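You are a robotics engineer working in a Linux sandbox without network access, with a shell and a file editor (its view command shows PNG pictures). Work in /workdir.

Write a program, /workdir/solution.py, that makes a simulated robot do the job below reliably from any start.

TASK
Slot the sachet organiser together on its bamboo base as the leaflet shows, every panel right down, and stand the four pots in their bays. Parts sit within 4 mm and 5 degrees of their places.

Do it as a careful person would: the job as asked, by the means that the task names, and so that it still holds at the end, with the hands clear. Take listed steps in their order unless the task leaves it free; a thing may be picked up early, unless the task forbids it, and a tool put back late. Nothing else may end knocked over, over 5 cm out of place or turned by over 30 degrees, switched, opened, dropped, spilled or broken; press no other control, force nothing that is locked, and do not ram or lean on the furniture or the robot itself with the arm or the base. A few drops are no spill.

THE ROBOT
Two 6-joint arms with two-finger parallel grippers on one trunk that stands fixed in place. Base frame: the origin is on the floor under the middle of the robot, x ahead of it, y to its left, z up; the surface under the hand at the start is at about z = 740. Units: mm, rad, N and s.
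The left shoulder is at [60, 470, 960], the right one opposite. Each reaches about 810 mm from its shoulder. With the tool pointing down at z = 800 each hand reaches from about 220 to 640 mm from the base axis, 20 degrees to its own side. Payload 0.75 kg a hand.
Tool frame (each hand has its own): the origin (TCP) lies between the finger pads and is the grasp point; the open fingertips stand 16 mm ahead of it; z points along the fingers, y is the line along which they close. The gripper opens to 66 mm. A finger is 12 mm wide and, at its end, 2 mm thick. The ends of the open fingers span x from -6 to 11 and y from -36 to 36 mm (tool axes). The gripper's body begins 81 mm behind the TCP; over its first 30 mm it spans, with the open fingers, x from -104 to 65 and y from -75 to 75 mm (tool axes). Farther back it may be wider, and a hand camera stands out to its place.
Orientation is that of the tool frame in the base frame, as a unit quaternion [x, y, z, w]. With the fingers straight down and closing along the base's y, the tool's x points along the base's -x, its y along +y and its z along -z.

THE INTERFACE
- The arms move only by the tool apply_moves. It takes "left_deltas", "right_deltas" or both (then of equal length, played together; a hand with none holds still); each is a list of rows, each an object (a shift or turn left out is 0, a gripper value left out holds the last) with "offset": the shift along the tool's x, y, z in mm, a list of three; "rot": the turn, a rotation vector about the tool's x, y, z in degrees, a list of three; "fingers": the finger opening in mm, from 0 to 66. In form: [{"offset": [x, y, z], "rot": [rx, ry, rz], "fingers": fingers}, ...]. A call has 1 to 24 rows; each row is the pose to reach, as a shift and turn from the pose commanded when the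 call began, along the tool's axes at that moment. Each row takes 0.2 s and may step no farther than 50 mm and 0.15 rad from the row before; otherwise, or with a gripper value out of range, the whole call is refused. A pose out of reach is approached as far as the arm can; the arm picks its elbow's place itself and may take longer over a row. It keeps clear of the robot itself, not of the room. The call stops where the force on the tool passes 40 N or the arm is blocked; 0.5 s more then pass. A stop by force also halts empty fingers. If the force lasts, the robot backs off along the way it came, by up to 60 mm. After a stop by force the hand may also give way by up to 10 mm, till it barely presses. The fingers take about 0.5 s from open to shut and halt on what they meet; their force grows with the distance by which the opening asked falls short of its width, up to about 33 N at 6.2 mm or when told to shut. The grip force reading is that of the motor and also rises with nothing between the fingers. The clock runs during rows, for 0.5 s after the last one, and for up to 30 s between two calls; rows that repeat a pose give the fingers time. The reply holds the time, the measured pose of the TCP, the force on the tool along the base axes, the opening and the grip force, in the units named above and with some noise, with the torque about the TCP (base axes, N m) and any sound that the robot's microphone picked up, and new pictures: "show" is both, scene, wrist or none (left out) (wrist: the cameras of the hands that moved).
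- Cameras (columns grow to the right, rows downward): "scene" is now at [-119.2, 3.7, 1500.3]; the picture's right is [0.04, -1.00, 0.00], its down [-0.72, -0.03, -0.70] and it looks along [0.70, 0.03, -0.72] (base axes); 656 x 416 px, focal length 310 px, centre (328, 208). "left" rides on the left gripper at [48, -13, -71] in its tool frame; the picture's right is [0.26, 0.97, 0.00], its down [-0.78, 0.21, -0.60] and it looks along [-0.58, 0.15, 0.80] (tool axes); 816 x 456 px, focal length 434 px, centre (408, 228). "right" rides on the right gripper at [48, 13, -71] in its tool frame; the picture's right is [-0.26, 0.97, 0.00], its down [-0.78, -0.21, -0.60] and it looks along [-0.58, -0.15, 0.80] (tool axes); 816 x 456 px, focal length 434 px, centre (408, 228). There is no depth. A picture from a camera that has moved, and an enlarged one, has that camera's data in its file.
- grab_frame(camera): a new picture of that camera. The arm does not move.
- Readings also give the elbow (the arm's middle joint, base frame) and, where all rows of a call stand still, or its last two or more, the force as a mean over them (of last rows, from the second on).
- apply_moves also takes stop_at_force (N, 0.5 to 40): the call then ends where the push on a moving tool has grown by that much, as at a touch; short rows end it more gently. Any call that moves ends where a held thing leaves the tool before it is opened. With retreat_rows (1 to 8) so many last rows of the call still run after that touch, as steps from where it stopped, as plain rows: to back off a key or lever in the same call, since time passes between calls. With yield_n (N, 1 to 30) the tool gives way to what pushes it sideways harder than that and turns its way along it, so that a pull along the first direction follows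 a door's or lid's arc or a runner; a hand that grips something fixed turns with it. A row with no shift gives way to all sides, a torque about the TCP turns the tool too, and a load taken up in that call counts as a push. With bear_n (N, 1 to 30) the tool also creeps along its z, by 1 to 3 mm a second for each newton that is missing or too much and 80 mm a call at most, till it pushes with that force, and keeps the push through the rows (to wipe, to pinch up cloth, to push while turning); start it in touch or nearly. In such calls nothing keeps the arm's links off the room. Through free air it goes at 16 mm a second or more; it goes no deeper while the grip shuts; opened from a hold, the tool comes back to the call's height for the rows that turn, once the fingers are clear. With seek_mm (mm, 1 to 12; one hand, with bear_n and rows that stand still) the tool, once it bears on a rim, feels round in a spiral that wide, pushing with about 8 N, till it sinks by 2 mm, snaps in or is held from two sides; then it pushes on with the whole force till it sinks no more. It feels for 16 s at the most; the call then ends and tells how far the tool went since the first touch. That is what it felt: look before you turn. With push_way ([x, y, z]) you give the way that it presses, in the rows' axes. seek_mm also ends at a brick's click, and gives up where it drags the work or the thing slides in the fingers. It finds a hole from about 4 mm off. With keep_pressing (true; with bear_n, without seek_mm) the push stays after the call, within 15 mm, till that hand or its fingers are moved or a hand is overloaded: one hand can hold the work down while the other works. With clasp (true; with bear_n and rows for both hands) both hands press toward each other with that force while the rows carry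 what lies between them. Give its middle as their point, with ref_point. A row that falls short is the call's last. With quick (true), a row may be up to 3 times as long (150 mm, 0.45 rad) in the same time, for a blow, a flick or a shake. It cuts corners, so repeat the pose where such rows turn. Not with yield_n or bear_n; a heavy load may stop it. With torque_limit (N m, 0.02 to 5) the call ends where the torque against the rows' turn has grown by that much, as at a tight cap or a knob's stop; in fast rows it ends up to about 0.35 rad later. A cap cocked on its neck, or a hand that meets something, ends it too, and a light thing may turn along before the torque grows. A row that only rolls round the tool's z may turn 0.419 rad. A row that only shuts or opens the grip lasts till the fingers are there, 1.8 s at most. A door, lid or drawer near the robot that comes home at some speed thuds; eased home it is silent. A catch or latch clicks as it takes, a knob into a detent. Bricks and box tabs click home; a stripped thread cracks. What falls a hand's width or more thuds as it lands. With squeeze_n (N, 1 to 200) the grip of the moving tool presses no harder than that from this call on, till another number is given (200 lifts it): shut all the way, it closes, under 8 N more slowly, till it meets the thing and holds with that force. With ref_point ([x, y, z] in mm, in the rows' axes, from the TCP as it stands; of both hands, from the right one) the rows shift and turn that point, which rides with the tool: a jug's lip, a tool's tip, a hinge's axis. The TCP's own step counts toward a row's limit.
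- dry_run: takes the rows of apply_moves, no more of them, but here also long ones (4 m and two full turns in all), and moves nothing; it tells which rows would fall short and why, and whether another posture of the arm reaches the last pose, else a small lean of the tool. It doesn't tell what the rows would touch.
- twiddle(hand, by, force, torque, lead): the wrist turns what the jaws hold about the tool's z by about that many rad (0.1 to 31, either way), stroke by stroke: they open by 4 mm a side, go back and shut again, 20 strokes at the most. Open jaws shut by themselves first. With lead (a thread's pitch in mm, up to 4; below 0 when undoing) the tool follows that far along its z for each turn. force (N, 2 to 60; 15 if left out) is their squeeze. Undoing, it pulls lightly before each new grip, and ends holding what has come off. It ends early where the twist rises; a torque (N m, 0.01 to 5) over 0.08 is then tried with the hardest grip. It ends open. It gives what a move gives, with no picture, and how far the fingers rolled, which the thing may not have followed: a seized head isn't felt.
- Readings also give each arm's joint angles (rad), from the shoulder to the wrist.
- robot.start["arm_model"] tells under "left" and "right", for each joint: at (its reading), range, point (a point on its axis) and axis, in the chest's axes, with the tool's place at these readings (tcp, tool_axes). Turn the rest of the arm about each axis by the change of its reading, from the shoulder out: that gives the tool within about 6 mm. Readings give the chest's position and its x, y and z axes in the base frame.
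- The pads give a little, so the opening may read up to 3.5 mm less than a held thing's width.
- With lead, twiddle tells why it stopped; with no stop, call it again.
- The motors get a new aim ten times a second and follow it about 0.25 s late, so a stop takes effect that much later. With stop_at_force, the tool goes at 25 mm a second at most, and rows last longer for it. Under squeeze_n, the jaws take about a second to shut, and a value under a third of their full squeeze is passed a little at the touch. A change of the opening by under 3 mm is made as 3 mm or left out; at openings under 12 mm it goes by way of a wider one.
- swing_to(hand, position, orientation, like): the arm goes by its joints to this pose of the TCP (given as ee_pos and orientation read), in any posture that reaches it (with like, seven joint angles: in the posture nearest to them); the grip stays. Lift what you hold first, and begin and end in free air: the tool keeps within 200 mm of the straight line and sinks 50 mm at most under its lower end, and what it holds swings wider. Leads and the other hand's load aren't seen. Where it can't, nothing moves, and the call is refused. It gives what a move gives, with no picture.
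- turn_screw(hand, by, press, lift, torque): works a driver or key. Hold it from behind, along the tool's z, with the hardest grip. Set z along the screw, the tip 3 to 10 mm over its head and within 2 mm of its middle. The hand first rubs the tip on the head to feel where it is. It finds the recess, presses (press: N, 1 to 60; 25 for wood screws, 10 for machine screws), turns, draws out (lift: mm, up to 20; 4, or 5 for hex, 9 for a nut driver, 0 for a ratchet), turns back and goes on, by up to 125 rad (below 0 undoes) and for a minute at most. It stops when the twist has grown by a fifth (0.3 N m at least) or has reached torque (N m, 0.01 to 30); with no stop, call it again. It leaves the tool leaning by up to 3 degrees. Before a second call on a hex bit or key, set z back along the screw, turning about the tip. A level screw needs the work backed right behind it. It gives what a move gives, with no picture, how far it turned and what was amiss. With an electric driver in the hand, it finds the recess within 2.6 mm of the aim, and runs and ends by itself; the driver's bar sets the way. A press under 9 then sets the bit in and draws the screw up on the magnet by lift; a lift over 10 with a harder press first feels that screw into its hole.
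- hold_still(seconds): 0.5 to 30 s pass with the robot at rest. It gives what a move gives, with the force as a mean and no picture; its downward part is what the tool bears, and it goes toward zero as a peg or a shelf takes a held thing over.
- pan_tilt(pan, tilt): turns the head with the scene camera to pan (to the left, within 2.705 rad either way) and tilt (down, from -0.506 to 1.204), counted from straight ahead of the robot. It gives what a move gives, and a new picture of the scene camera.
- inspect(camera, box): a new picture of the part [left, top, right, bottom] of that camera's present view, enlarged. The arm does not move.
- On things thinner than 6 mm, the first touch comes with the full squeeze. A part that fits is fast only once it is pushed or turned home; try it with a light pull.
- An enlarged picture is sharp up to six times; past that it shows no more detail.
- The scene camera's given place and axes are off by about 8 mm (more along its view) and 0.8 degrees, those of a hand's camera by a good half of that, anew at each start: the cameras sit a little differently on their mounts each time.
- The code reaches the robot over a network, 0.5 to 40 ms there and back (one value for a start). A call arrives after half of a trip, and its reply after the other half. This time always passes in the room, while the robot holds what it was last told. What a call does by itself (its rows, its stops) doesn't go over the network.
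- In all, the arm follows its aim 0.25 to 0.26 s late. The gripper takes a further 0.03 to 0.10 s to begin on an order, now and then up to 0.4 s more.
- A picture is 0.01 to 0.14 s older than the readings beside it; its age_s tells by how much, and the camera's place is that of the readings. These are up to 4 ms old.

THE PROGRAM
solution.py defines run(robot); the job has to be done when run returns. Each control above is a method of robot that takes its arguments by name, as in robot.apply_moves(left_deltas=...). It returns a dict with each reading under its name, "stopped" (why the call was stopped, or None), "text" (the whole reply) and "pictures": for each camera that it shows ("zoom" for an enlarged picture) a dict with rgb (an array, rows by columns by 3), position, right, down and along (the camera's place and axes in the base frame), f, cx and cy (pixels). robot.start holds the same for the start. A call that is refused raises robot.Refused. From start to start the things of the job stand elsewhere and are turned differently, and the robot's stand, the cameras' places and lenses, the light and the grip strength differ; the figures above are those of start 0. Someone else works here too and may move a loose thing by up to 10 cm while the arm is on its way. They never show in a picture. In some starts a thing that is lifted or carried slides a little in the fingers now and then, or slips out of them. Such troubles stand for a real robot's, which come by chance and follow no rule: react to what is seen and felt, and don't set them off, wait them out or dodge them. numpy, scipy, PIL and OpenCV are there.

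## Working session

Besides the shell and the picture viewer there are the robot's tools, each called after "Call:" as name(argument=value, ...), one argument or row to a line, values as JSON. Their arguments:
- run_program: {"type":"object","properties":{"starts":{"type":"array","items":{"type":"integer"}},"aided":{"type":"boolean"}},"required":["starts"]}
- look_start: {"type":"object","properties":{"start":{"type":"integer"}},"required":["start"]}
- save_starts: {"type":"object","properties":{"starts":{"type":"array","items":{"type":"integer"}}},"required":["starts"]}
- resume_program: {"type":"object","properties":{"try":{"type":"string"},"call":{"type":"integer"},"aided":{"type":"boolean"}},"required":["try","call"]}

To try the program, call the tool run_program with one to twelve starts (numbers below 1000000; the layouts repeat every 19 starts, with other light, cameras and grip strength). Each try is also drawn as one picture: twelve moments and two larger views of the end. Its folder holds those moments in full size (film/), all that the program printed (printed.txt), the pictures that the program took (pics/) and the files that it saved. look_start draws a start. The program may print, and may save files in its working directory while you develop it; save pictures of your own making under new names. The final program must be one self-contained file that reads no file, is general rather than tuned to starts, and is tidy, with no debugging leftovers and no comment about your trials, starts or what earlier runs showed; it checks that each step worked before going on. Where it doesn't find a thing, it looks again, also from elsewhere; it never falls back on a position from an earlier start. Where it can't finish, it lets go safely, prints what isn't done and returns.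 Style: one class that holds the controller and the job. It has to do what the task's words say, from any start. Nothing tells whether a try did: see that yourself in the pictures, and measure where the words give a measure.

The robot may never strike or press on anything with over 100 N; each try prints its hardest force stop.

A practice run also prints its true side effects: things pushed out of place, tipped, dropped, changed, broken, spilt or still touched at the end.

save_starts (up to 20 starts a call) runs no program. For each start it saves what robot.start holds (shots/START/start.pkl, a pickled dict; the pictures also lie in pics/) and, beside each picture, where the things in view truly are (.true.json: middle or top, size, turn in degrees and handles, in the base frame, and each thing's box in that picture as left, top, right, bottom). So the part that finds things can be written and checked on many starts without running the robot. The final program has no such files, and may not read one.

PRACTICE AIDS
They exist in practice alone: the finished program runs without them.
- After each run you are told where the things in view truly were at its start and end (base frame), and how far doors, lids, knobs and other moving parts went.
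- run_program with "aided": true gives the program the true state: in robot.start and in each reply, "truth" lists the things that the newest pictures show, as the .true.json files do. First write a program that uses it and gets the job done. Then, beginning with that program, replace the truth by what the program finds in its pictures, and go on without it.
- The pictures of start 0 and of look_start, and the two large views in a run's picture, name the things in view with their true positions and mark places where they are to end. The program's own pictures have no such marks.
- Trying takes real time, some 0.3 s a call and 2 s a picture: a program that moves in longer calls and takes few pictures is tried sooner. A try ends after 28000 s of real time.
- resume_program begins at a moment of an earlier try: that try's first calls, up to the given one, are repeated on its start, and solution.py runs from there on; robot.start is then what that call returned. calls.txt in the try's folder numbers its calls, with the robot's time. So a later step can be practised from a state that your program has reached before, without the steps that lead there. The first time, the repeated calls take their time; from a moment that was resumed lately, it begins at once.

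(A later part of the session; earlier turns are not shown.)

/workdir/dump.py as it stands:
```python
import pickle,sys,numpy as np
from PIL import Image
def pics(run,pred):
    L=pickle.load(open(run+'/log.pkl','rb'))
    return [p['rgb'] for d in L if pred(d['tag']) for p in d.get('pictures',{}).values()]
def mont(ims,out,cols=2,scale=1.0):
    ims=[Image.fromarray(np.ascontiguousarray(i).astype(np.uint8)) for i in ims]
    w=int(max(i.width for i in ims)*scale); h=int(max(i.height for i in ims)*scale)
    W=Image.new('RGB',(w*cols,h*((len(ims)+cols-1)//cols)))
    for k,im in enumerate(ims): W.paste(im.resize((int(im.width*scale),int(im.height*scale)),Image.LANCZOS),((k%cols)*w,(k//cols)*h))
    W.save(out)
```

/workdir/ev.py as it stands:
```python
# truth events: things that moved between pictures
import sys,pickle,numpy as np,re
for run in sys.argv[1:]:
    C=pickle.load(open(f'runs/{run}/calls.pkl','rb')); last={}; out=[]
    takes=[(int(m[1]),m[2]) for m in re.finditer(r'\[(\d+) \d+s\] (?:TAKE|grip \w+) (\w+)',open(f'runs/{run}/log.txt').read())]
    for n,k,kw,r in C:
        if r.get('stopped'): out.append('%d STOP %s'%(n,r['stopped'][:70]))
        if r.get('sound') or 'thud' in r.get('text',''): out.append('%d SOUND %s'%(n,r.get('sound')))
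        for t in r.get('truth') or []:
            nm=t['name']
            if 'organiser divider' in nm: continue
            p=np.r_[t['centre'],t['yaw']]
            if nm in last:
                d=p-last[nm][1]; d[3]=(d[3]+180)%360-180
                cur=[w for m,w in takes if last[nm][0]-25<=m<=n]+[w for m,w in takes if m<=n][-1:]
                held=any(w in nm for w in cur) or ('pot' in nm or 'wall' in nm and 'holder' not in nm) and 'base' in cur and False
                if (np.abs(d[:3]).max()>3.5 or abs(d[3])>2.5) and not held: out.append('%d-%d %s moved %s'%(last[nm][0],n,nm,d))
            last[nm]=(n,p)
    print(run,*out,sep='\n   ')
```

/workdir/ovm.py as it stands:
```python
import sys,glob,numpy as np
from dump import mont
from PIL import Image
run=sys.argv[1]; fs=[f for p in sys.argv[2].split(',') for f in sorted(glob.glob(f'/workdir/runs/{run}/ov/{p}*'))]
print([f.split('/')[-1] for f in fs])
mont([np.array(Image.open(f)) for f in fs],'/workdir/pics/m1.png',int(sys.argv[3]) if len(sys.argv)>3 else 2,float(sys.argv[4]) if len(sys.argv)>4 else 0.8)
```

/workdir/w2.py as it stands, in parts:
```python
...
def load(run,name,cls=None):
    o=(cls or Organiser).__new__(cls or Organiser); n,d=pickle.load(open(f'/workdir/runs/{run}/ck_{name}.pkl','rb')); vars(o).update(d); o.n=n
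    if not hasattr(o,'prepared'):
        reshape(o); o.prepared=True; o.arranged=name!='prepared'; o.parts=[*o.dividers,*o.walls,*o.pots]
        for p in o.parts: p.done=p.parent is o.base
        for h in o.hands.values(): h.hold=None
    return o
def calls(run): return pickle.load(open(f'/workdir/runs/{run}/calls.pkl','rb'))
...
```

```bash
cd /workdir; cat > lg.py <<'EOF'
import sys,re
# the recoveries in a run's log, in short
for run in sys.argv[1:]:
    print('==',run); on=False; n=0
    for l in open(f'runs/{run}/log.txt'):
        l=l.rstrip(); w=l.split()[2] if len(l.split())>2 else ''
        if w in('DROP','TROUBLE'): on=True
        if on and w in('DROP','TROUBLE','RECOGNISE','HANDOVER','TAKE','grip','LOSE') and 'injected' not in l:
            if w=='LOSE' and n==0: n=1; continue
            if n<24: print(re.sub(r'\s+',' ',re.sub(r"'(put_in|glide|grip)', '\1'",r"'\1'",l).replace('organiser ','').replace("the commanded pose is now the measured one",''))[:210])
            n+=1
        if w=='sight' and l.endswith('[]'):
            if on: print('   ->',l[:90])
            on=False; n=0
EOF
python3 lg.py 021_start46 021_start47 021_start48 021_start49 021_start51 021_start52 021_start54 021_start55
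```

```text
== 021_start46
[197 310s] DROP divider row 8 of 9 at [638. 404.4 868. ]
[199 314s] LOSE divider
[221 347s] RECOGNISE divider True divider 0.78/301 model [611. 399.7 799.8] tilt 0 truth divider [605.0, 406.0, 800.0] yaw -77.0 tilt 0
[222 355s] TAKE divider left w4 tilt 15 tips [32.1 0. 55.5] cost 0.5
[228 364s] grip left divider 2.7 33.2
   -> [250 396s]   sight divider 0.6 [0.2 0.7 0.4 3.2 1.1 2.3] []
[388 593s] DROP notched wall row 9 of 32 at [466.8 -97.5 937.7]
[391 599s] LOSE notched wall
[412 632s] RECOGNISE notched wall True notched_wall 0.81/511 model [540.4 -56.3 754.8] tilt 83 truth notched wall [539.0, -50.0, 755.0] yaw 21.0 tilt 84
[412 632s] TAKE notched wall right w57 tilt 9 tips [-93. -7. 13.] cost 8.6
[423 658s] grip right notched wall 56.2 32.5
[424 662s] HANDOVER right notched wall
[425 668s] TAKE notched wall left w4 tilt 45 tips [-14. 0. 21.] cost 3.7
[433 680s] grip left notched wall 3.1 33.0
   -> [468 726s]   sight notched wall 0.1 [-0.  -0.4 -0.1  0.3  0.9  0.5] []
[583 894s] DROP yellow pot row 3 of 27 at [425.7 476.8 955. ]
[585 897s] LOSE yellow pot
[603 928s] RECOGNISE yellow pot True yellow_pot 0.72/235 model [422.1 481.8 797.5] tilt 2 truth yellow sugar pot [415.0, 486.0, 799.0] yaw 93.0 tilt 0
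[604 939s] TAKE yellow pot left w55 tilt 0 tips [ 0. 0. 99.] cost 1.6
[610 946s] grip left yellow pot 54.2 32.8
   -> [638 979s]   sight yellow pot -0.5 [ 0.1  1.6 -0.8  6.9 -0.8  4.3] []
== 021_start47
[156 251s] DROP divider row 13 of 14 at [419.2 214.6 860.4]
[158 255s] LOSE divider
[180 290s] RECOGNISE divider True divider 0.86/402 model [384.5 215.7 800.1] tilt 0 truth divider [384.0, 210.0, 800.0] yaw -91.0 tilt 0
[181 299s] TAKE divider left w4 tilt 15 tips [32.1 0. 55.5] cost 0.3
[187 308s] grip left divider 3.1 21.6
   -> [206 334s]   sight divider 0.7 [ 0.2 -0.2  0.5 -1.9  1.5  0.1] []
[377 574s] DROP notched wall row 7 of 30 at [463.1 -93.4 939.7]
[380 580s] LOSE notched wall
[401 613s] RECOGNISE notched wall True notched_wall 0.84/590 model [466.6 -84.6 755.9] tilt 105 truth notched wall [464.0, -90.0, 756.0] yaw 24.0 tilt 104
[401 613s] TAKE notched wall right w57 tilt 8 tips [-93. -7. 13.] cost 10.1
[410 637s] grip right notched wall 56.3 20.9
[411 640s] HANDOVER right notched wall
[413 648s] TAKE notched wall left w4 tilt 49 tips [-14. 0. 21.] cost 3.6
[421 660s] grip left notched wall 3.5 21.3
   -> [456 702s]   sight notched wall 0.4 [-0.2 -0.6  0.1 -1.3  1.   0.9] []
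[467 728s] DROP blue pot row 7 of 36 at [ 469.8 -241.1 918. ]
[470 734s] LOSE blue pot
[490 766s] RECOGNISE blue pot True blue_pot 0.95/305 model [ 423.9 -193.4 783.8] tilt 90 truth blue coffee pot [421.0, -199.0, 784.0] yaw 46.0 tilt 90
[491 780s] TAKE blue pot right w55 tilt 40 tips [ 0. 0. 99.] cost 7.7
[500 794s] grip right blue pot 54.3 20.3
   -> [530 832s]   sight blue pot -0.8 [-0.6 -0.1 -0.8 -0.7 -0.3  7.8] []
== 021_start48
[116 184s] DROP divider row 10 of 12 at [421.8 181. 868.8]
[118 188s] LOSE divider
[140 224s] RECOGNISE divider True divider 0.86/388 model [389.2 188.5 800.2] tilt 0 truth divider [385.0, 193.0, 800.0] yaw -102.0 tilt 0
[141 233s] TAKE divider left w4 tilt 15 tips [32.1 0. 55.5] cost 0.2
[148 243s] grip left divider 2.8 33.1
   -> [167 270s]   sight divider 0.5 [ 0.2  0.2  0.4 -0.7  0.5 -0.3] []
[304 470s] DROP low wall row 12 of 31 at [ 408.2 -153. 970.4]
[307 477s] LOSE low wall
[328 510s] RECOGNISE low wall True low_wall 0.73/796 model [ 440.6 -111.6 770.7] tilt 105 truth low wall [434.0, -107.0, 771.0] yaw 20.0 tilt 106
[328 510s] TAKE low wall right w57 tilt 18 tips [-31. -7. 24.5] cost 8.1
[343 546s] grip right low wall 56.2 32.8
[344 550s] HANDOVER right low wall
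[345 557s] TAKE low wall left w4 tilt 49 tips [-31. 0. 44.] cost 3.2
[352 567s] grip left low wall 3.2 33.1
   -> [386 614s]   sight low wall 0.5 [-0.5 -0.1  0.1  3.5  1.3  0.5] []
[536 821s] DROP green pot row 8 of 26 at [ 376.3 287.6 1022.3]
[538 825s] LOSE green pot
[556 859s] RECOGNISE green pot True green_pot 0.85/221 model [452.9 255.6 767.6] tilt 92 truth green tea pot [448.0, 260.0, 767.0] yaw -120.0 tilt 90
[556 859s] TAKE green pot left w55 tilt 8 tips [ 0. 0. 45.] cost 7.0
[562 877s] grip left green pot 54.0 32.1
[563 879s] HANDOVER left green pot
[564 886s] TAKE green pot right w55 tilt 52 tips [ 0. 0. 99.] cost 8.6
[572 898s] grip right green pot 54.0 32.9
   -> [602 940s]   sight green pot -0.0 [ 0.4  0.1 -0.4  4.1  2.6  3.1] []
== 021_start49
[113 182s] DROP divider row 0 of 3 at [390.9 149.1 860.4]
[115 184s] LOSE divider
[137 221s] RECOGNISE divider True divider 0.86/420 model [357. 150.5 799.9] tilt 0 truth divider [349.0, 145.0, 800.0] yaw -93.0 tilt 0
[138 229s] TAKE divider left w4 tilt 15 tips [32.1 0. 55.5] cost 0.5
[144 238s] grip left divider 3.1 20.3
   -> [164 265s]   sight divider 0.7 [0.1 0.1 0.6 0.6 0.1 0.7] []
[285 439s] DROP low wall row 7 of 9 at [ 399.5 -269.2 842.3]
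[288 445s] LOSE low wall
[309 477s] RECOGNISE low wall True low_wall 0.89/417 model [ 423.7 -269.9 778.3] tilt 0 truth low wall [409.0, -276.0, 778.0] yaw -2.0 tilt 0
[310 488s] TAKE low wall right w4 tilt 10 tips [-22. 0. 44.] cost 1.7
[316 496s] grip right low wall 3.3 20.9
   -> [349 536s]   sight low wall -0.1 [-0.3 -0.3 -0.7 -1.9 -2.1  0.9] []
[387 590s] TROUBLE Trouble('the right hand cannot reach [ 638. -395. 851.]') at ['put_in', 'put_in', 'take', 'grip', 'glide', 'reachable']
[399 611s] TAKE yellow pot right w55 tilt 40 tips [ 0. 0. 99.] cost 9.6
[406 622s] grip right yellow pot 54.3 20.7
   -> [435 659s]   sight yellow pot -0.1 [ 1.4 -1.3 -0.4 -1.2 -4.3  8.4] []
[514 775s] DROP red pot row 6 of 21 at [ 365.8 -316.7 960.9]
[517 781s] LOSE red pot
[534 813s] RECOGNISE red pot True red_pot 0.90/197 model [ 371.1 -452.2 768. ] tilt 91 truth red straw pot [354.0, -456.0, 767.0] yaw 57.0 tilt 90
[535 824s] TAKE red pot right w55 tilt 51 tips [ 0. 0. 99.] cost 7.2
[543 837s] grip right red pot 54.5 21.2
   -> [570 874s]   sight red pot -0.3 [-0.3 -2.1 -0.7 -7.9 -0.5  9. ] []
== 021_start51
[66 89s] TROUBLE Trouble('the left arm was stopped: stopped in row 8 (left hand): the held thing left the tool; ') at ['arrange', 'shift_pot', 'travel', 'follow', 'drive', 'drive']
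[66 89s] LOSE green pot
[87 120s] RECOGNISE green pot True green_pot 0.89/275 model [414.6 373.3 793.2] tilt 58 truth green tea pot [425.0, 355.0, 792.0] yaw 19.0 tilt 58
[87 120s] TAKE red pot left w55 tilt 0 tips [ 0. 0. 99.] cost 1.0
[93 135s] grip left red pot 54.1 30.8
[102 152s] TAKE green pot left w55 tilt 28 tips [ 0. 0. 99.] cost 3.5
[111 163s] grip left green pot 54.2 31.6
[121 189s] TAKE yellow pot right w55 tilt 20 tips [ 0. 0. 99.] cost 2.5
[128 199s] grip right yellow pot 54.1 31.7
[138 222s] TAKE yellow pot left w55 tilt 0 tips [ 0. 0. 99.] cost 1.0
[144 232s] grip left yellow pot 54.1 31.4
[152 246s] TAKE base left w57 tilt 0 tips [-31. -20. 5.] cost 1.9
[164 264s] grip left base 57.1 31.5
[173 283s] TAKE divider left w4 tilt 15 tips [32.1 0. 55.5] cost 0.1
[179 292s] grip left divider 3.0 31.1
   -> [196 313s]   sight divider 0.7 [0.6 0.3 0.5 1.7 1.7 0.5] []
[203 324s] DROP divider row 4 of 24 at [579.3 432.3 963. ]
[205 327s] LOSE divider
[227 360s] RECOGNISE divider True divider 0.88/312 model [547.1 429.9 800.2] tilt 0 truth divider [556.0, 447.0, 800.0] yaw -84.0 tilt 0
[228 369s] TAKE divider left w4 tilt 15 tips [32.1 0. 55.5] cost 0.2
[235 378s] grip left divider 3.0 31.6
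   -> [254 405s]   sight divider 0.6 [ 0.3  0.2  0.5 -1.   1.3  1. ] []
[446 671s] DROP notched wall row 5 of 33 at [420.7 -51.7 938. ]
[449 676s] LOSE notched wall
[470 710s] RECOGNISE notched wall True notched_wall 0.90/647 model [499.5 -79.8 757.7] tilt 89 truth notched wall [502.0, -99.0, 758.0] yaw -6.0 tilt 90
[470 710s] TAKE notched wall right w57 tilt 1 tips [-93. 7. 13.] cost 7.9
[478 733s] grip right notched wall 56.2 31.1
[479 735s] HANDOVER right notched wall
[482 751s] TAKE notched wall left w4 tilt 48 tips [14. -0. 21.] cost 4.4
[489 761s] grip left notched wall 3.3 31.4
   -> [523 806s]   sight notched wall -0.0 [ 0.  -0.1 -0.3 -5.1 -1.1 -0.4] []
[571 886s] DROP red pot row 3 of 31 at [334.7 479.8 964.6]
[573 888s] LOSE red pot
[593 920s] RECOGNISE red pot True red_pot 0.96/213 model [338.9 479.3 798.7] tilt 0 truth red straw pot [351.0, 462.0, 799.0] yaw -92.0 tilt 0
[594 932s] TAKE red pot left w55 tilt 20 tips [ 0. 0. 99.] cost 5.3
[602 942s] grip left red pot 54.1 31.1
   -> [638 985s]   sight red pot -0.0 [-0.5 -0.6 -0.3  4.2 -1.6  3.5] []
== 021_start52
[261 409s] DROP divider row 10 of 36 at [504.3 412.8 985.5]
[263 413s] LOSE divider
[285 446s] RECOGNISE divider True divider 0.82/399 model [494.5 437.1 811.9] tilt 22 truth divider [495.0, 437.0, 811.0] yaw -105.0 tilt 22
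[286 454s] TAKE divider left w4 tilt 2 tips [33.5 0. 56. ] cost 1.1
[293 463s] grip left divider 3.0 25.5
   -> [320 504s]   sight divider 0.6 [-0.4  0.   0.5 -1.3  0.7  0.5] []
[366 571s] DROP low wall row 7 of 31 at [ 355.9 -136.9 964.4]
[369 576s] LOSE low wall
[390 610s] RECOGNISE low wall True low_wall 0.81/676 model [ 441.9 -179.4 755.8] tilt 113 truth low wall [444.0, -178.0, 756.0] yaw 4.0 tilt 113
[390 610s] TAKE low wall right w57 tilt 23 tips [-93. 7. 24.5] cost 8.5
[398 635s] grip right low wall 56.6 24.8
[399 637s] HANDOVER right low wall
[399 637s] TROUBLE Trouble('the right hand finds no free way') at ['put_in', 'put_in', 'fetch', 'hand_over', 'hand_over', 'travel']
[411 654s] HANDOVER right low wall
[413 665s] TAKE low wall left w4 tilt 51 tips [31. -0. 44.] cost 4.1
[424 680s] grip left low wall 3.0 24.9
   -> [453 720s]   sight low wall -0.1 [-0.2 -0.7 -0.2 -3.2  0.3 -1.7] []
[597 917s] DROP green pot row 8 of 38 at [ 324.1 605.6 1017.5]
[599 920s] LOSE green pot
[617 953s] RECOGNISE green pot True green_pot 0.89/201 model [311.2 613. 799.1] tilt 1 truth green tea pot [312.0, 613.0, 799.0] yaw -63.0 tilt 0
[618 963s] TAKE green pot left w55 tilt 0 tips [ 0. 0. 99.] cost 1.1
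[625 972s] grip left green pot 54.3 25.2
   -> [651 1004s]   sight green pot -0.1 [ 1.3  0.4 -0.3  1.9 -2.6  2.1] []
== 021_start54
[170 273s] DROP divider row 8 of 24 at [474.5 339.5 981.2]
[172 276s] LOSE divider
[194 311s] RECOGNISE divider True divider 0.89/348 model [377.1 279.3 756.7] tilt 77 truth divider [375.0, 271.0, 757.0] yaw -90.0 tilt 77
[194 311s] TAKE divider left w57 tilt 14 tips [31. 7. 55.] cost 20.7
[212 349s] grip left divider 56.4 21.0
[213 354s] HANDOVER left divider
[215 363s] TAKE divider right w4 tilt 44 tips [24. 0. 22.] cost 8.9
[224 379s] grip right divider 3.2 21.5
[228 388s] HANDOVER right divider
[231 404s] TAKE divider left w4 tilt 63 tips [33.5 0. 56. ] cost 7.8
[238 416s] grip left divider 3.1 21.1
   -> [261 456s]   sight divider 0.5 [ 0.5  0.   0.4 -3.2  1.3  0.1] []
[349 597s] DROP tall wall row 8 of 32 at [ 462.6 -100.1 976.6]
[352 603s] LOSE tall wall
[373 637s] RECOGNISE tall wall True tall_wall 0.75/844 model [ 477.8 -117.9 777.5] tilt 65 truth tall wall [472.0, -127.0, 777.0] yaw -4.0 tilt 65
[373 637s] TAKE tall wall right w57 tilt 17 tips [-31. -7. 36.] cost 8.0
[383 666s] grip right tall wall 56.6 20.8
[384 670s] HANDOVER right tall wall
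[385 677s] TAKE tall wall left w4 tilt 56 tips [14. -0. 67.] cost 5.2
[395 693s] grip left tall wall 3.5 21.5
   -> [426 737s]   sight tall wall 0.2 [ 0.4 -0.3 -0.1 -1.9  1.  -0. ] []
[600 976s] DROP green pot row 8 of 9 at [292.5 369.8 895.2]
[602 979s] LOSE green pot
[621 1014s] RECOGNISE green pot True green_pot 0.86/281 model [291.6 369.1 798.2] tilt 1 truth green tea pot [289.0, 360.0, 799.0] yaw 154.0 tilt 0
[622 1025s] TAKE green pot left w55 tilt 0 tips [ 0. 0. 99.] cost 1.1
[628 1033s] grip left green pot 54.3 21.1
   -> [653 1062s]   sight green pot -0.2 [ 0.9 -0.7 -0.4 -1.7  2.2  1.8] []
== 021_start55
[263 408s] DROP divider row 16 of 35 at [492.3 242.6 972.1]
[265 413s] LOSE divider
[287 448s] RECOGNISE divider True divider 0.83/385 model [483.9 240.2 758.3] tilt 78 truth divider [482.0, 226.0, 758.0] yaw -158.0 tilt 78
[287 448s] TAKE divider left w57 tilt 13 tips [-31. 7. 40.] cost 6.3
[308 491s] LOSE divider
[308 491s] grip left divider 59.9 0.2
[308 491s] TROUBLE Trouble('the left hand did not get hold of the divider') at ['put_in', 'put_in', 'fetch', 'take', 'grip']
[330 523s] RECOGNISE divider True divider 0.84/415 model [501.2 225.6 754.6] tilt 84 truth divider [499.0, 211.0, 755.0] yaw 178.0 tilt 84
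[330 523s] TAKE divider left w57 tilt 9 tips [-31. 7. 40.] cost 6.5
[344 555s] grip left divider 56.2 30.0
[345 559s] HANDOVER left divider
[347 567s] TAKE divider right w4 tilt 45 tips [34.8 0. 56.5] cost 4.2
[354 578s] grip right divider 3.0 30.4
   -> [376 615s]   sight divider 0.7 [ 0.  -0.3  0.6 -7.9  0.4  0. ] []
[458 721s] DROP notched wall row 2 of 32 at [418.3 -89.8 866.6]
[461 726s] LOSE notched wall
[482 760s] RECOGNISE notched wall True notched_wall 0.85/316 model [494.5 -89.9 766.9] tilt 1 truth notched wall [486.0, -105.0, 767.0] yaw 0.0 tilt 0
[483 771s] TAKE notched wall right w4 tilt 20 tips [-76. 0. 21.] cost 4.9
[490 782s] grip right notched wall 3.3 30.1
   -> [519 815s]   sight notched wall -0.3 [ 0.4 -0.2 -0.3 -1.8 -0.2 -0.4] []
[526 832s] DROP blue pot row 2 of 31 at [ 434.3 -350.7 935.5]
[529 837s] LOSE blue pot
[550 872s] RECOGNISE blue pot True blue_pot 0.97/270 model [ 418. -345.8 800. ] tilt 0 truth blue coffee pot [406.0, -357.0, 799.0] yaw -114.0 tilt 0
[551 885s] TAKE blue pot right w55 tilt 40 tips [ 0. 0. 99.] cost 7.4
[557 895s] grip right blue pot 54.0 29.7
   -> [590 940s]   sight blue pot -0.0 [ 1.   0.7 -0.2 -1.1 -2.3  0.5] []
```

```bash
cd /workdir; python3 lg.py 021_start50 021_start53 | cut -c1-190 | awk 'NR<14 || (NR>24 && NR<36)'; python3 - <<'EOF'
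import pickle
C=pickle.load(open('/workdir/runs/021_start53/calls.pkl','rb'))
k=0
for n,kk,kw,r in C:
    if 'out of reach' in r.get('text','') and k<2: k+=1; print(n,[l for l in r['text'].split('\n') if 'out of reach' in l][0][:300],r['left_ee_pos'],r['left_orientation'],r['left_joint angles'])
    for t in r.get('truth') or []:
        if 'yellow' in t['name'] and n>80 and n<190: print(n,t['centre'],t.get('tilt'),end=';')
EOF
```

```text
== 021_start50
[227 354s] DROP divider row 15 of 28 at [510.7 129.3 981.3]
[229 359s] LOSE divider
[251 396s] RECOGNISE divider True divider 0.67/371 model [478.8 139.8 808.7] tilt 26 truth divider [466.0, 134.0, 809.0] yaw -108.0 tilt 26
[251 396s] TAKE divider left w4 tilt 46 tips [40. 0. 70.] cost 27.3
[260 417s] LOSE divider
[260 417s] grip left divider 19.6 0.0
[260 417s] TROUBLE Trouble('the left hand did not get hold of the divider') at ['put_in', 'put_in', 'fetch', 'take', 'grip']
[282 450s] RECOGNISE divider True divider 0.70/390 model [477.6 138.5 810.6] tilt 21 truth divider [465.0, 133.0, 810.0] yaw -108.0 tilt 21
[282 450s] TAKE divider left w4 tilt 29 tips [40. 0. 70.] cost 23.6
[292 472s] LOSE divider
[292 472s] grip left divider 20.2 0.1
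[292 472s] TROUBLE Trouble('the left hand did not get hold of the divider') at ['put_in', 'put_in', 'fetch', 'take', 'grip']
[381 641s] TAKE divider left w4 tilt 30 tips [36. 0. 57.1] cost 6.4
== 021_start53
[115 183s] TROUBLE Trouble('the left arm was stopped: stopped in row 6 (left hand): the held thing left the tool; ') at ['arrange', 'shift_pot', 'travel', 'follow', 'drive', 'drive']
[115 183s] LOSE yellow pot
[136 217s] RECOGNISE yellow pot False model [ 41. -193.3 858.8] tilt 169 truth yellow sugar pot [285.0, 298.0, 27.0] yaw 145.0 tilt 90
[140 229s] TROUBLE in stock Trouble('the left arm was stopped: out of reach') at ['search', 'views_round', 'travel', 'follow', 'drive', 'drive']
[154 248s] TROUBLE in stock Trouble('the left arm was stopped: out of reach') at ['search', 'views_round', 'travel', 'follow', 'drive', 'drive']
[156 250s] TROUBLE in stock Trouble('the left arm was stopped: out of reach') at ['lift', 'glide', 'follow', 'drive', 'drive']
[170 270s] TROUBLE in stock Trouble('the left arm was stopped: out of reach') at ['search', 'views_round', 'travel', 'follow', 'drive', 'drive']
[184 289s] TROUBLE in stock Trouble('the left arm was stopped: out of reach') at ['search', 'views_round', 'travel', 'follow', 'drive', 'drive']
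[198 309s] TROUBLE in stock Trouble('the left arm was stopped: out of reach') at ['search', 'views_round', 'travel', 'follow', 'drive', 'drive']
81 [642.0, -400.0, 799.0] 0;82 [642.0, -400.0, 799.0] 0;83 [642.0, -400.0, 799.0] 0;84 [642.0, -400.0, 799.0] 0;85 [642.0, -400.0, 799.0] 0;86 [642.0, -400.0, 799.0] 0;87 [642.0, -400.0, 799.0] 0;88 [642.0, -400.0, 799.0] 0;89 [642.0, -400.0, 799.0] 0;90 [642.0, -400.0, 799.0] 0;91 [642.0, -400.0, 799.0] 0;92 [642.0, -400.0, 799.0] 0;93 [642.0, -400.0, 799.0] 0;94 [642.0, -400.0, 799.0] 0;95 [642.0, -400.0, 799.0] 0;96 [643.0, -399.0, 799.0] 0;97 [643.0, -399.0, 839.0] 0;98 [429.0, -31.0, 950.0] 0;99 [374.0, 9.0, 828.0] 1;100 [374.0, 9.0, 799.0] 1;101 [374.0, 9.0, 799.0] 0;102 [374.0, 9.0, 799.0] 0;103 [374.0, 9.0, 799.0] 0;104 [374.0, 9.0, 799.0] 0;105 [374.0, 9.0, 799.0] 0;106 [374.0, 9.0, 799.0] 0;107 [374.0, 9.0, 799.0] 0;108 [374.0, 9.0, 799.0] 0;109 [374.0, 9.0, 799.0] 0;110 [374.0, 9.0, 799.0] 0;111 [374.0, 9.0, 799.0] 0;112 [373.0, 10.0, 799.0] 0;113 [373.0, 10.0, 838.0] 1;114 [278.0, 265.0, 45.0] 86;115 [285.0, 298.0, 28.0] 90;116 [285.0, 298.0, 27.0] 90;117 [285.0, 298.0, 27.0] 90;118 [285.0, 298.0, 27.0] 90;119 [285.0, 298.0, 27.0] 90;120 [285.0, 298.0, 27.0] 90;121 [285.0, 298.0, 27.0] 90;122 [285.0, 298.0, 27.0] 90;123 [285.0, 298.0, 27.0] 90;124 [285.0, 298.0, 27.0] 90;125 [285.0, 298.0, 27.0] 90;126 [285.0, 298.0, 27.0] 90;127 [285.0, 298.0, 27.0] 90;128 [285.0, 298.0, 27.0] 90;129 [285.0, 298.0, 27.0] 90;130 [285.0, 298.0, 27.0] 90;131 [285.0, 298.0, 27.0] 90;132 [285.0, 298.0, 27.0] 90;133 [285.0, 298.0, 27.0] 90;134 [285.0, 298.0, 27.0] 90;135 [285.0, 298.0, 27.0] 90;136 [285.0, 298.0, 27.0] 90;139 left hand out of reach, approached as far as the arm can: row 1 (row 1: the arm would meet the robot's body; short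 by 30.0 mm and 0.035 rad) [-73.8, 61.3, 1086.2] [0.555, 0.831, 0.02, 0.014] [1.904, 0.284, 0.0, 1.105, -0.037, 1.785, 0.717]
153 left hand out of reach, approached as far as the arm can: row 1 (row 1: the arm would meet the robot's body; short by 12.0 mm and 0.017 rad) [-83.3, 44.4, 1038.8] [0.571, 0.82, 0.019, 0.013] [1.911, 0.337, 0.0, 1.185, -0.033, 1.649, 0.691]
```

View /workdir/runs/021_start53/film.png

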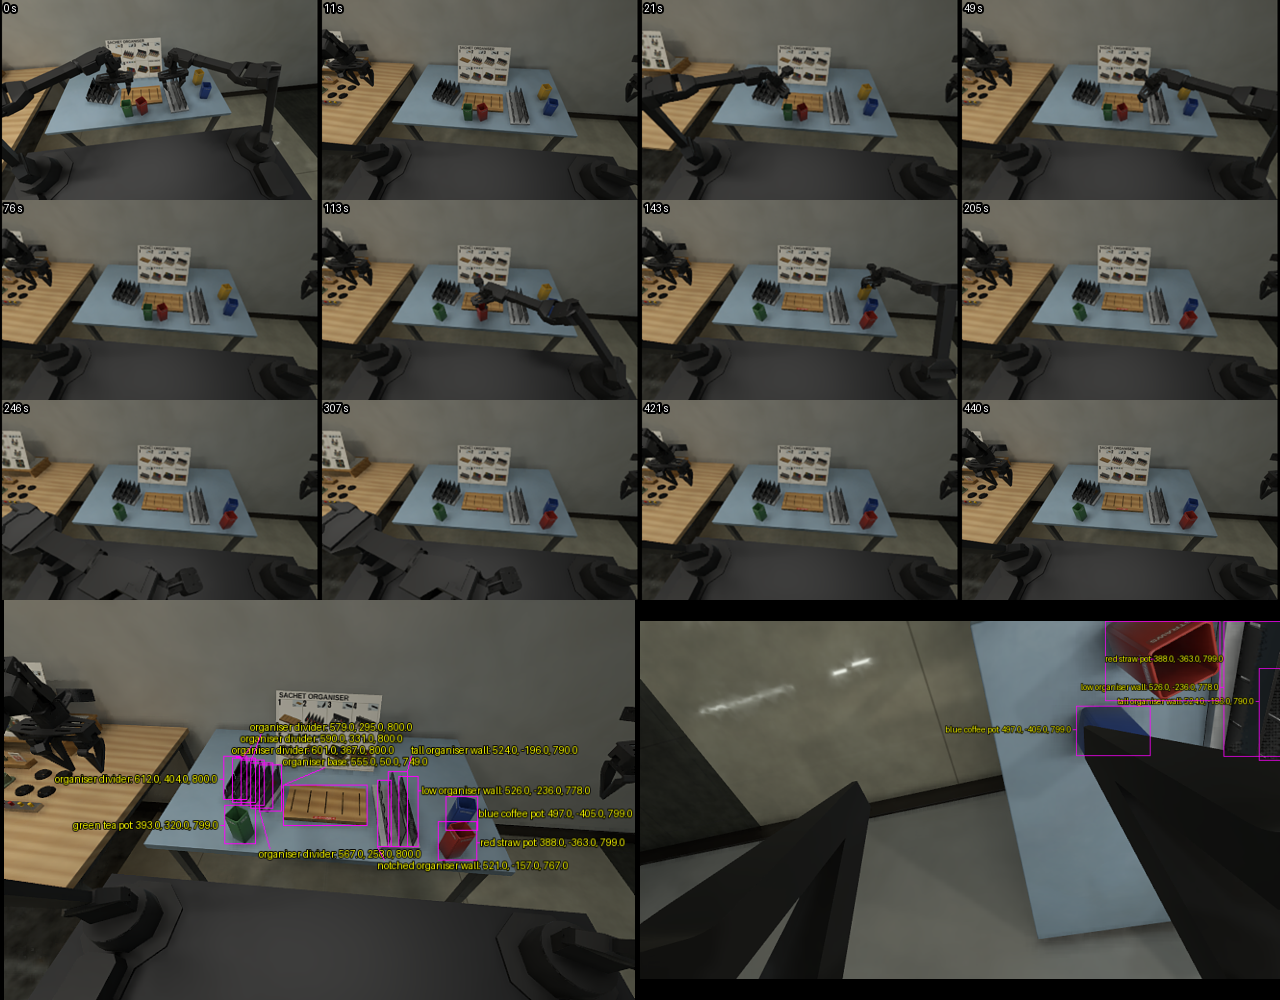

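```bash
cd /workdir; python3 - <<'EOF'
import pickle
C=pickle.load(open('/workdir/runs/021_start50/calls.pkl','rb'))
for n,kk,kw,r in C:
    d=kw.get('left_deltas')
    if d and d[0].get('fingers')==0: print(n,r['left_finger_gap'],r['left_grasp_force'],r['left_contact_force'],end=' | ')
EOF
grep "TAKE\|RECOG" runs/021_start50/log.txt | tail -26 | cut -c1-150 | awk 'NR%3==0'; ls runs/021_start50/ov | grep -n "^025\|^038"; python3 ovm.py 021_start50 0251,0255,0256,0385 3 0.55
```

```text
63 54.3 27.1 [1.4, -1.6, 0.5] | 109 54.3 27.1 [-0.7, 1.6, 0.0] | 129 57.1 27.1 [-1.0, 1.1, 8.9] | 146 3.1 26.7 [-3.1, 2.6, 0.3] | 169 3.1 27.7 [-0.8, 0.7, 0.5] | 197 3.1 27.3 [-4.8, 2.3, -0.9] | 226 3.1 26.2 [-4.4, 1.2, 0.8] | 257 12.6 26.8 [0.8, -1.7, -1.9] | 289 10.9 27.4 [-2.9, 1.9, -1.9] | 322 9.5 26.5 [1.3, -2.3, -2.3] | 355 8.4 27.1 [1.0, -2.0, -2.1] | 388 7.6 27.0 [-1.9, 2.1, -1.3] | 422 7.6 26.5 [0.3, -0.4, -2.4] | 455 7.3 27.1 [-2.1, 0.2, -2.6] | 488 7.6 27.1 [1.0, -2.1, -2.4] | 521 7.6 27.5 [0.2, -0.4, -3.4] | 556 7.0 26.9 [1.6, -2.3, -1.7] | 591 7.0 27.1 [-0.5, 1.1, -2.7] | 624 7.0 26.9 [3.8, -3.3, -2.7] | 657 7.0 26.3 [-0.2, 0.9, -1.9] | [282 450s] RECOGNISE divider True divider 0.70/390 model [477.6 138.5 810.6] tilt 21 truth organiser divider [465.0, 133.0, 810.0] yaw -108.0 tilt 21
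[315 516s] TAKE divider left w4 tilt 52 tips [40.3  0.  60.7] cost 11.7
[380 631s] RECOGNISE divider True divider 0.86/418 model [473.9 132.7 814. ] tilt 0 truth organiser divider [462.0, 128.0, 814.0] yaw -113.0 tilt 0
[414 704s] TAKE divider left w4 tilt 30 tips [36.   0.  57.1] cost 6.4
[480 822s] RECOGNISE divider True divider 0.88/412 model [473.2 132.2 814.1] tilt 0 truth organiser divider [461.0, 127.0, 814.0] yaw -112.0 tilt 0
[514 896s] TAKE divider left w4 tilt 30 tips [36.   0.  57.1] cost 5.3
[581 1016s] RECOGNISE divider True divider 0.87/391 model [471.9 129.6 814. ] tilt 0 truth organiser divider [460.0, 125.0, 814.0] yaw -107.0 tilt 0
[617 1092s] TAKE divider left w4 tilt 30 tips [36.   0.  57.1] cost 4.6
63:0251_109_rec_left.jpg
64:0251_109_rec_right.jpg
65:0251_109_rec_scene.jpg
66:0255_111_look_left.jpg
67:0255_111_look_scene.jpg
111:0380_285_rec_left.jpg
112:0380_285_rec_right.jpg
113:0380_285_rec_scene.jpg
114:0385_287_look_left.jpg
115:0385_287_look_scene.jpg
['0251_109_rec_left.jpg', '0251_109_rec_right.jpg', '0251_109_rec_scene.jpg', '0255_111_look_left.jpg', '0255_111_look_scene.jpg', '0385_287_look_left.jpg', '0385_287_look_scene.jpg']
```

View /workdir/pics/m1.png

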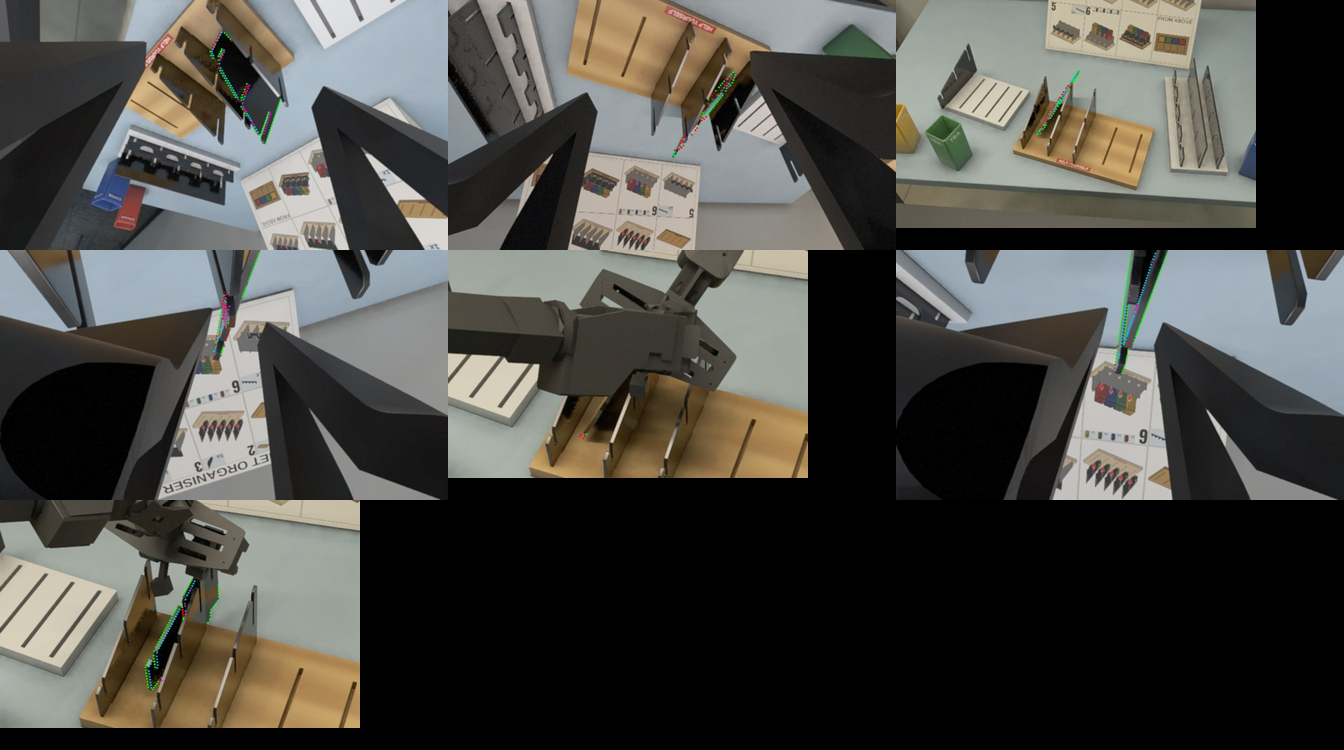

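```bash
cd /workdir; cat > ev2.py <<'EOF'
# things that jumped while no hand held anything and no hand was near
import sys,pickle,glob,numpy as np
for f in sorted(glob.glob('runs/%s*/calls.pkl'%(sys.argv[1] if len(sys.argv)>1 else '0'))):
    C=pickle.load(open(f,'rb')); last={}; out=[]; hands=None; recent=[]
    for n,k,kw,r in C:
        if 'left_ee_pos' in r: recent=(recent+[np.array([r['left_ee_pos'],r['right_ee_pos']])])[-3:]
        for t in r.get('truth') or []:
            nm=t['name']
            if 'organiser divider' in nm: continue
            p=np.r_[t['centre'],t['yaw']]
            if nm in last and recent:
                d=p-last[nm][1]; d[3]=(d[3]+180)%360-180
                near=min(np.linalg.norm(h-q[:3],axis=1).min() for h in recent for q in(p,last[nm][1]))
                if np.hypot(*d[:2])>8 and abs(d[2])<2 and p[2]<801 and (near>115 or 'holder' in nm) and not t.get('tilt') and n-last[nm][0]<3: out.append('%d %s %s near %.0f'%(n,nm,d,near))
            last[nm]=(n,p)
    if out: print(f.split('/')[1],*out[:4],sep=' | ')
EOF
python3 ev2.py 01[5-9]; python3 ev2.py 02
```

```text
015_start0 | 385 organiser base [-43.  36.   0. -14.] near 141 | 386 organiser base [-4.  9.  0.  2.] near 149
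018_start33 | 348 wall holder [-3. -9.  0.  4.] near 98
018_start43 | 398 yellow sugar pot [ 9. 13.  0. 16.] near 201
```

```bash
cd /workdir; grep -l "is not seen where" runs/01[5-9]*/log.txt runs/02*/log.txt; python3 ev.py $(ls runs | grep "^01[6-9]") | grep -B1 "moved" | grep -v "^--" | awk '/moved/{ if (match($0,/\[.*\]/)) {split(substr($0,RSTART+1,RLENGTH-2),a," "); if (a[1]*a[1]+a[2]*a[2]>600 && a[3]*a[3]<9) print run,$0}; next} {run=$0}' | grep -v "^018" | head -30
```

```text
runs/017_start14/log.txt
runs/018_start33/log.txt
016_start4    92-93 organiser base moved [-73.  -2.   0.  -1.]
```

```bash
cd /workdir; ls runs/021_start46 | grep -v "^ck_"; ls runs/021_start46/film | head -30; ls runs/021_start46/pics | tail -4; du -sh runs; df -h /workdir | tail -1; python3 ev.py $(ls runs | grep "^021") | grep -B1 "moved" | grep -v "^--" | awk '/moved/{ if (match($0,/\[.*\]/)) {split(substr($0,RSTART+1,RLENGTH-2),a," "); if (a[1]*a[1]+a[2]*a[2]>100 && a[3]*a[3]<9) print run,$0}; next} {run=$0}' | head
```

```text
calls.pkl
calls.txt
film
film.png
log.txt
ov
pics
printed.txt
solution.py
00_0s.png
01_12s.png
02_49s.png
03_97s.png
04_139s.png
05_236s.png
06_339s.png
07_496s.png
08_585s.png
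09_721s.png
10_851s.png
11_992s.png
698_zoom.json
698_zoom.png
699_scene.json
699_scene.png
15G	runs
/dev/vda        252G   16G   66G  20% /
```

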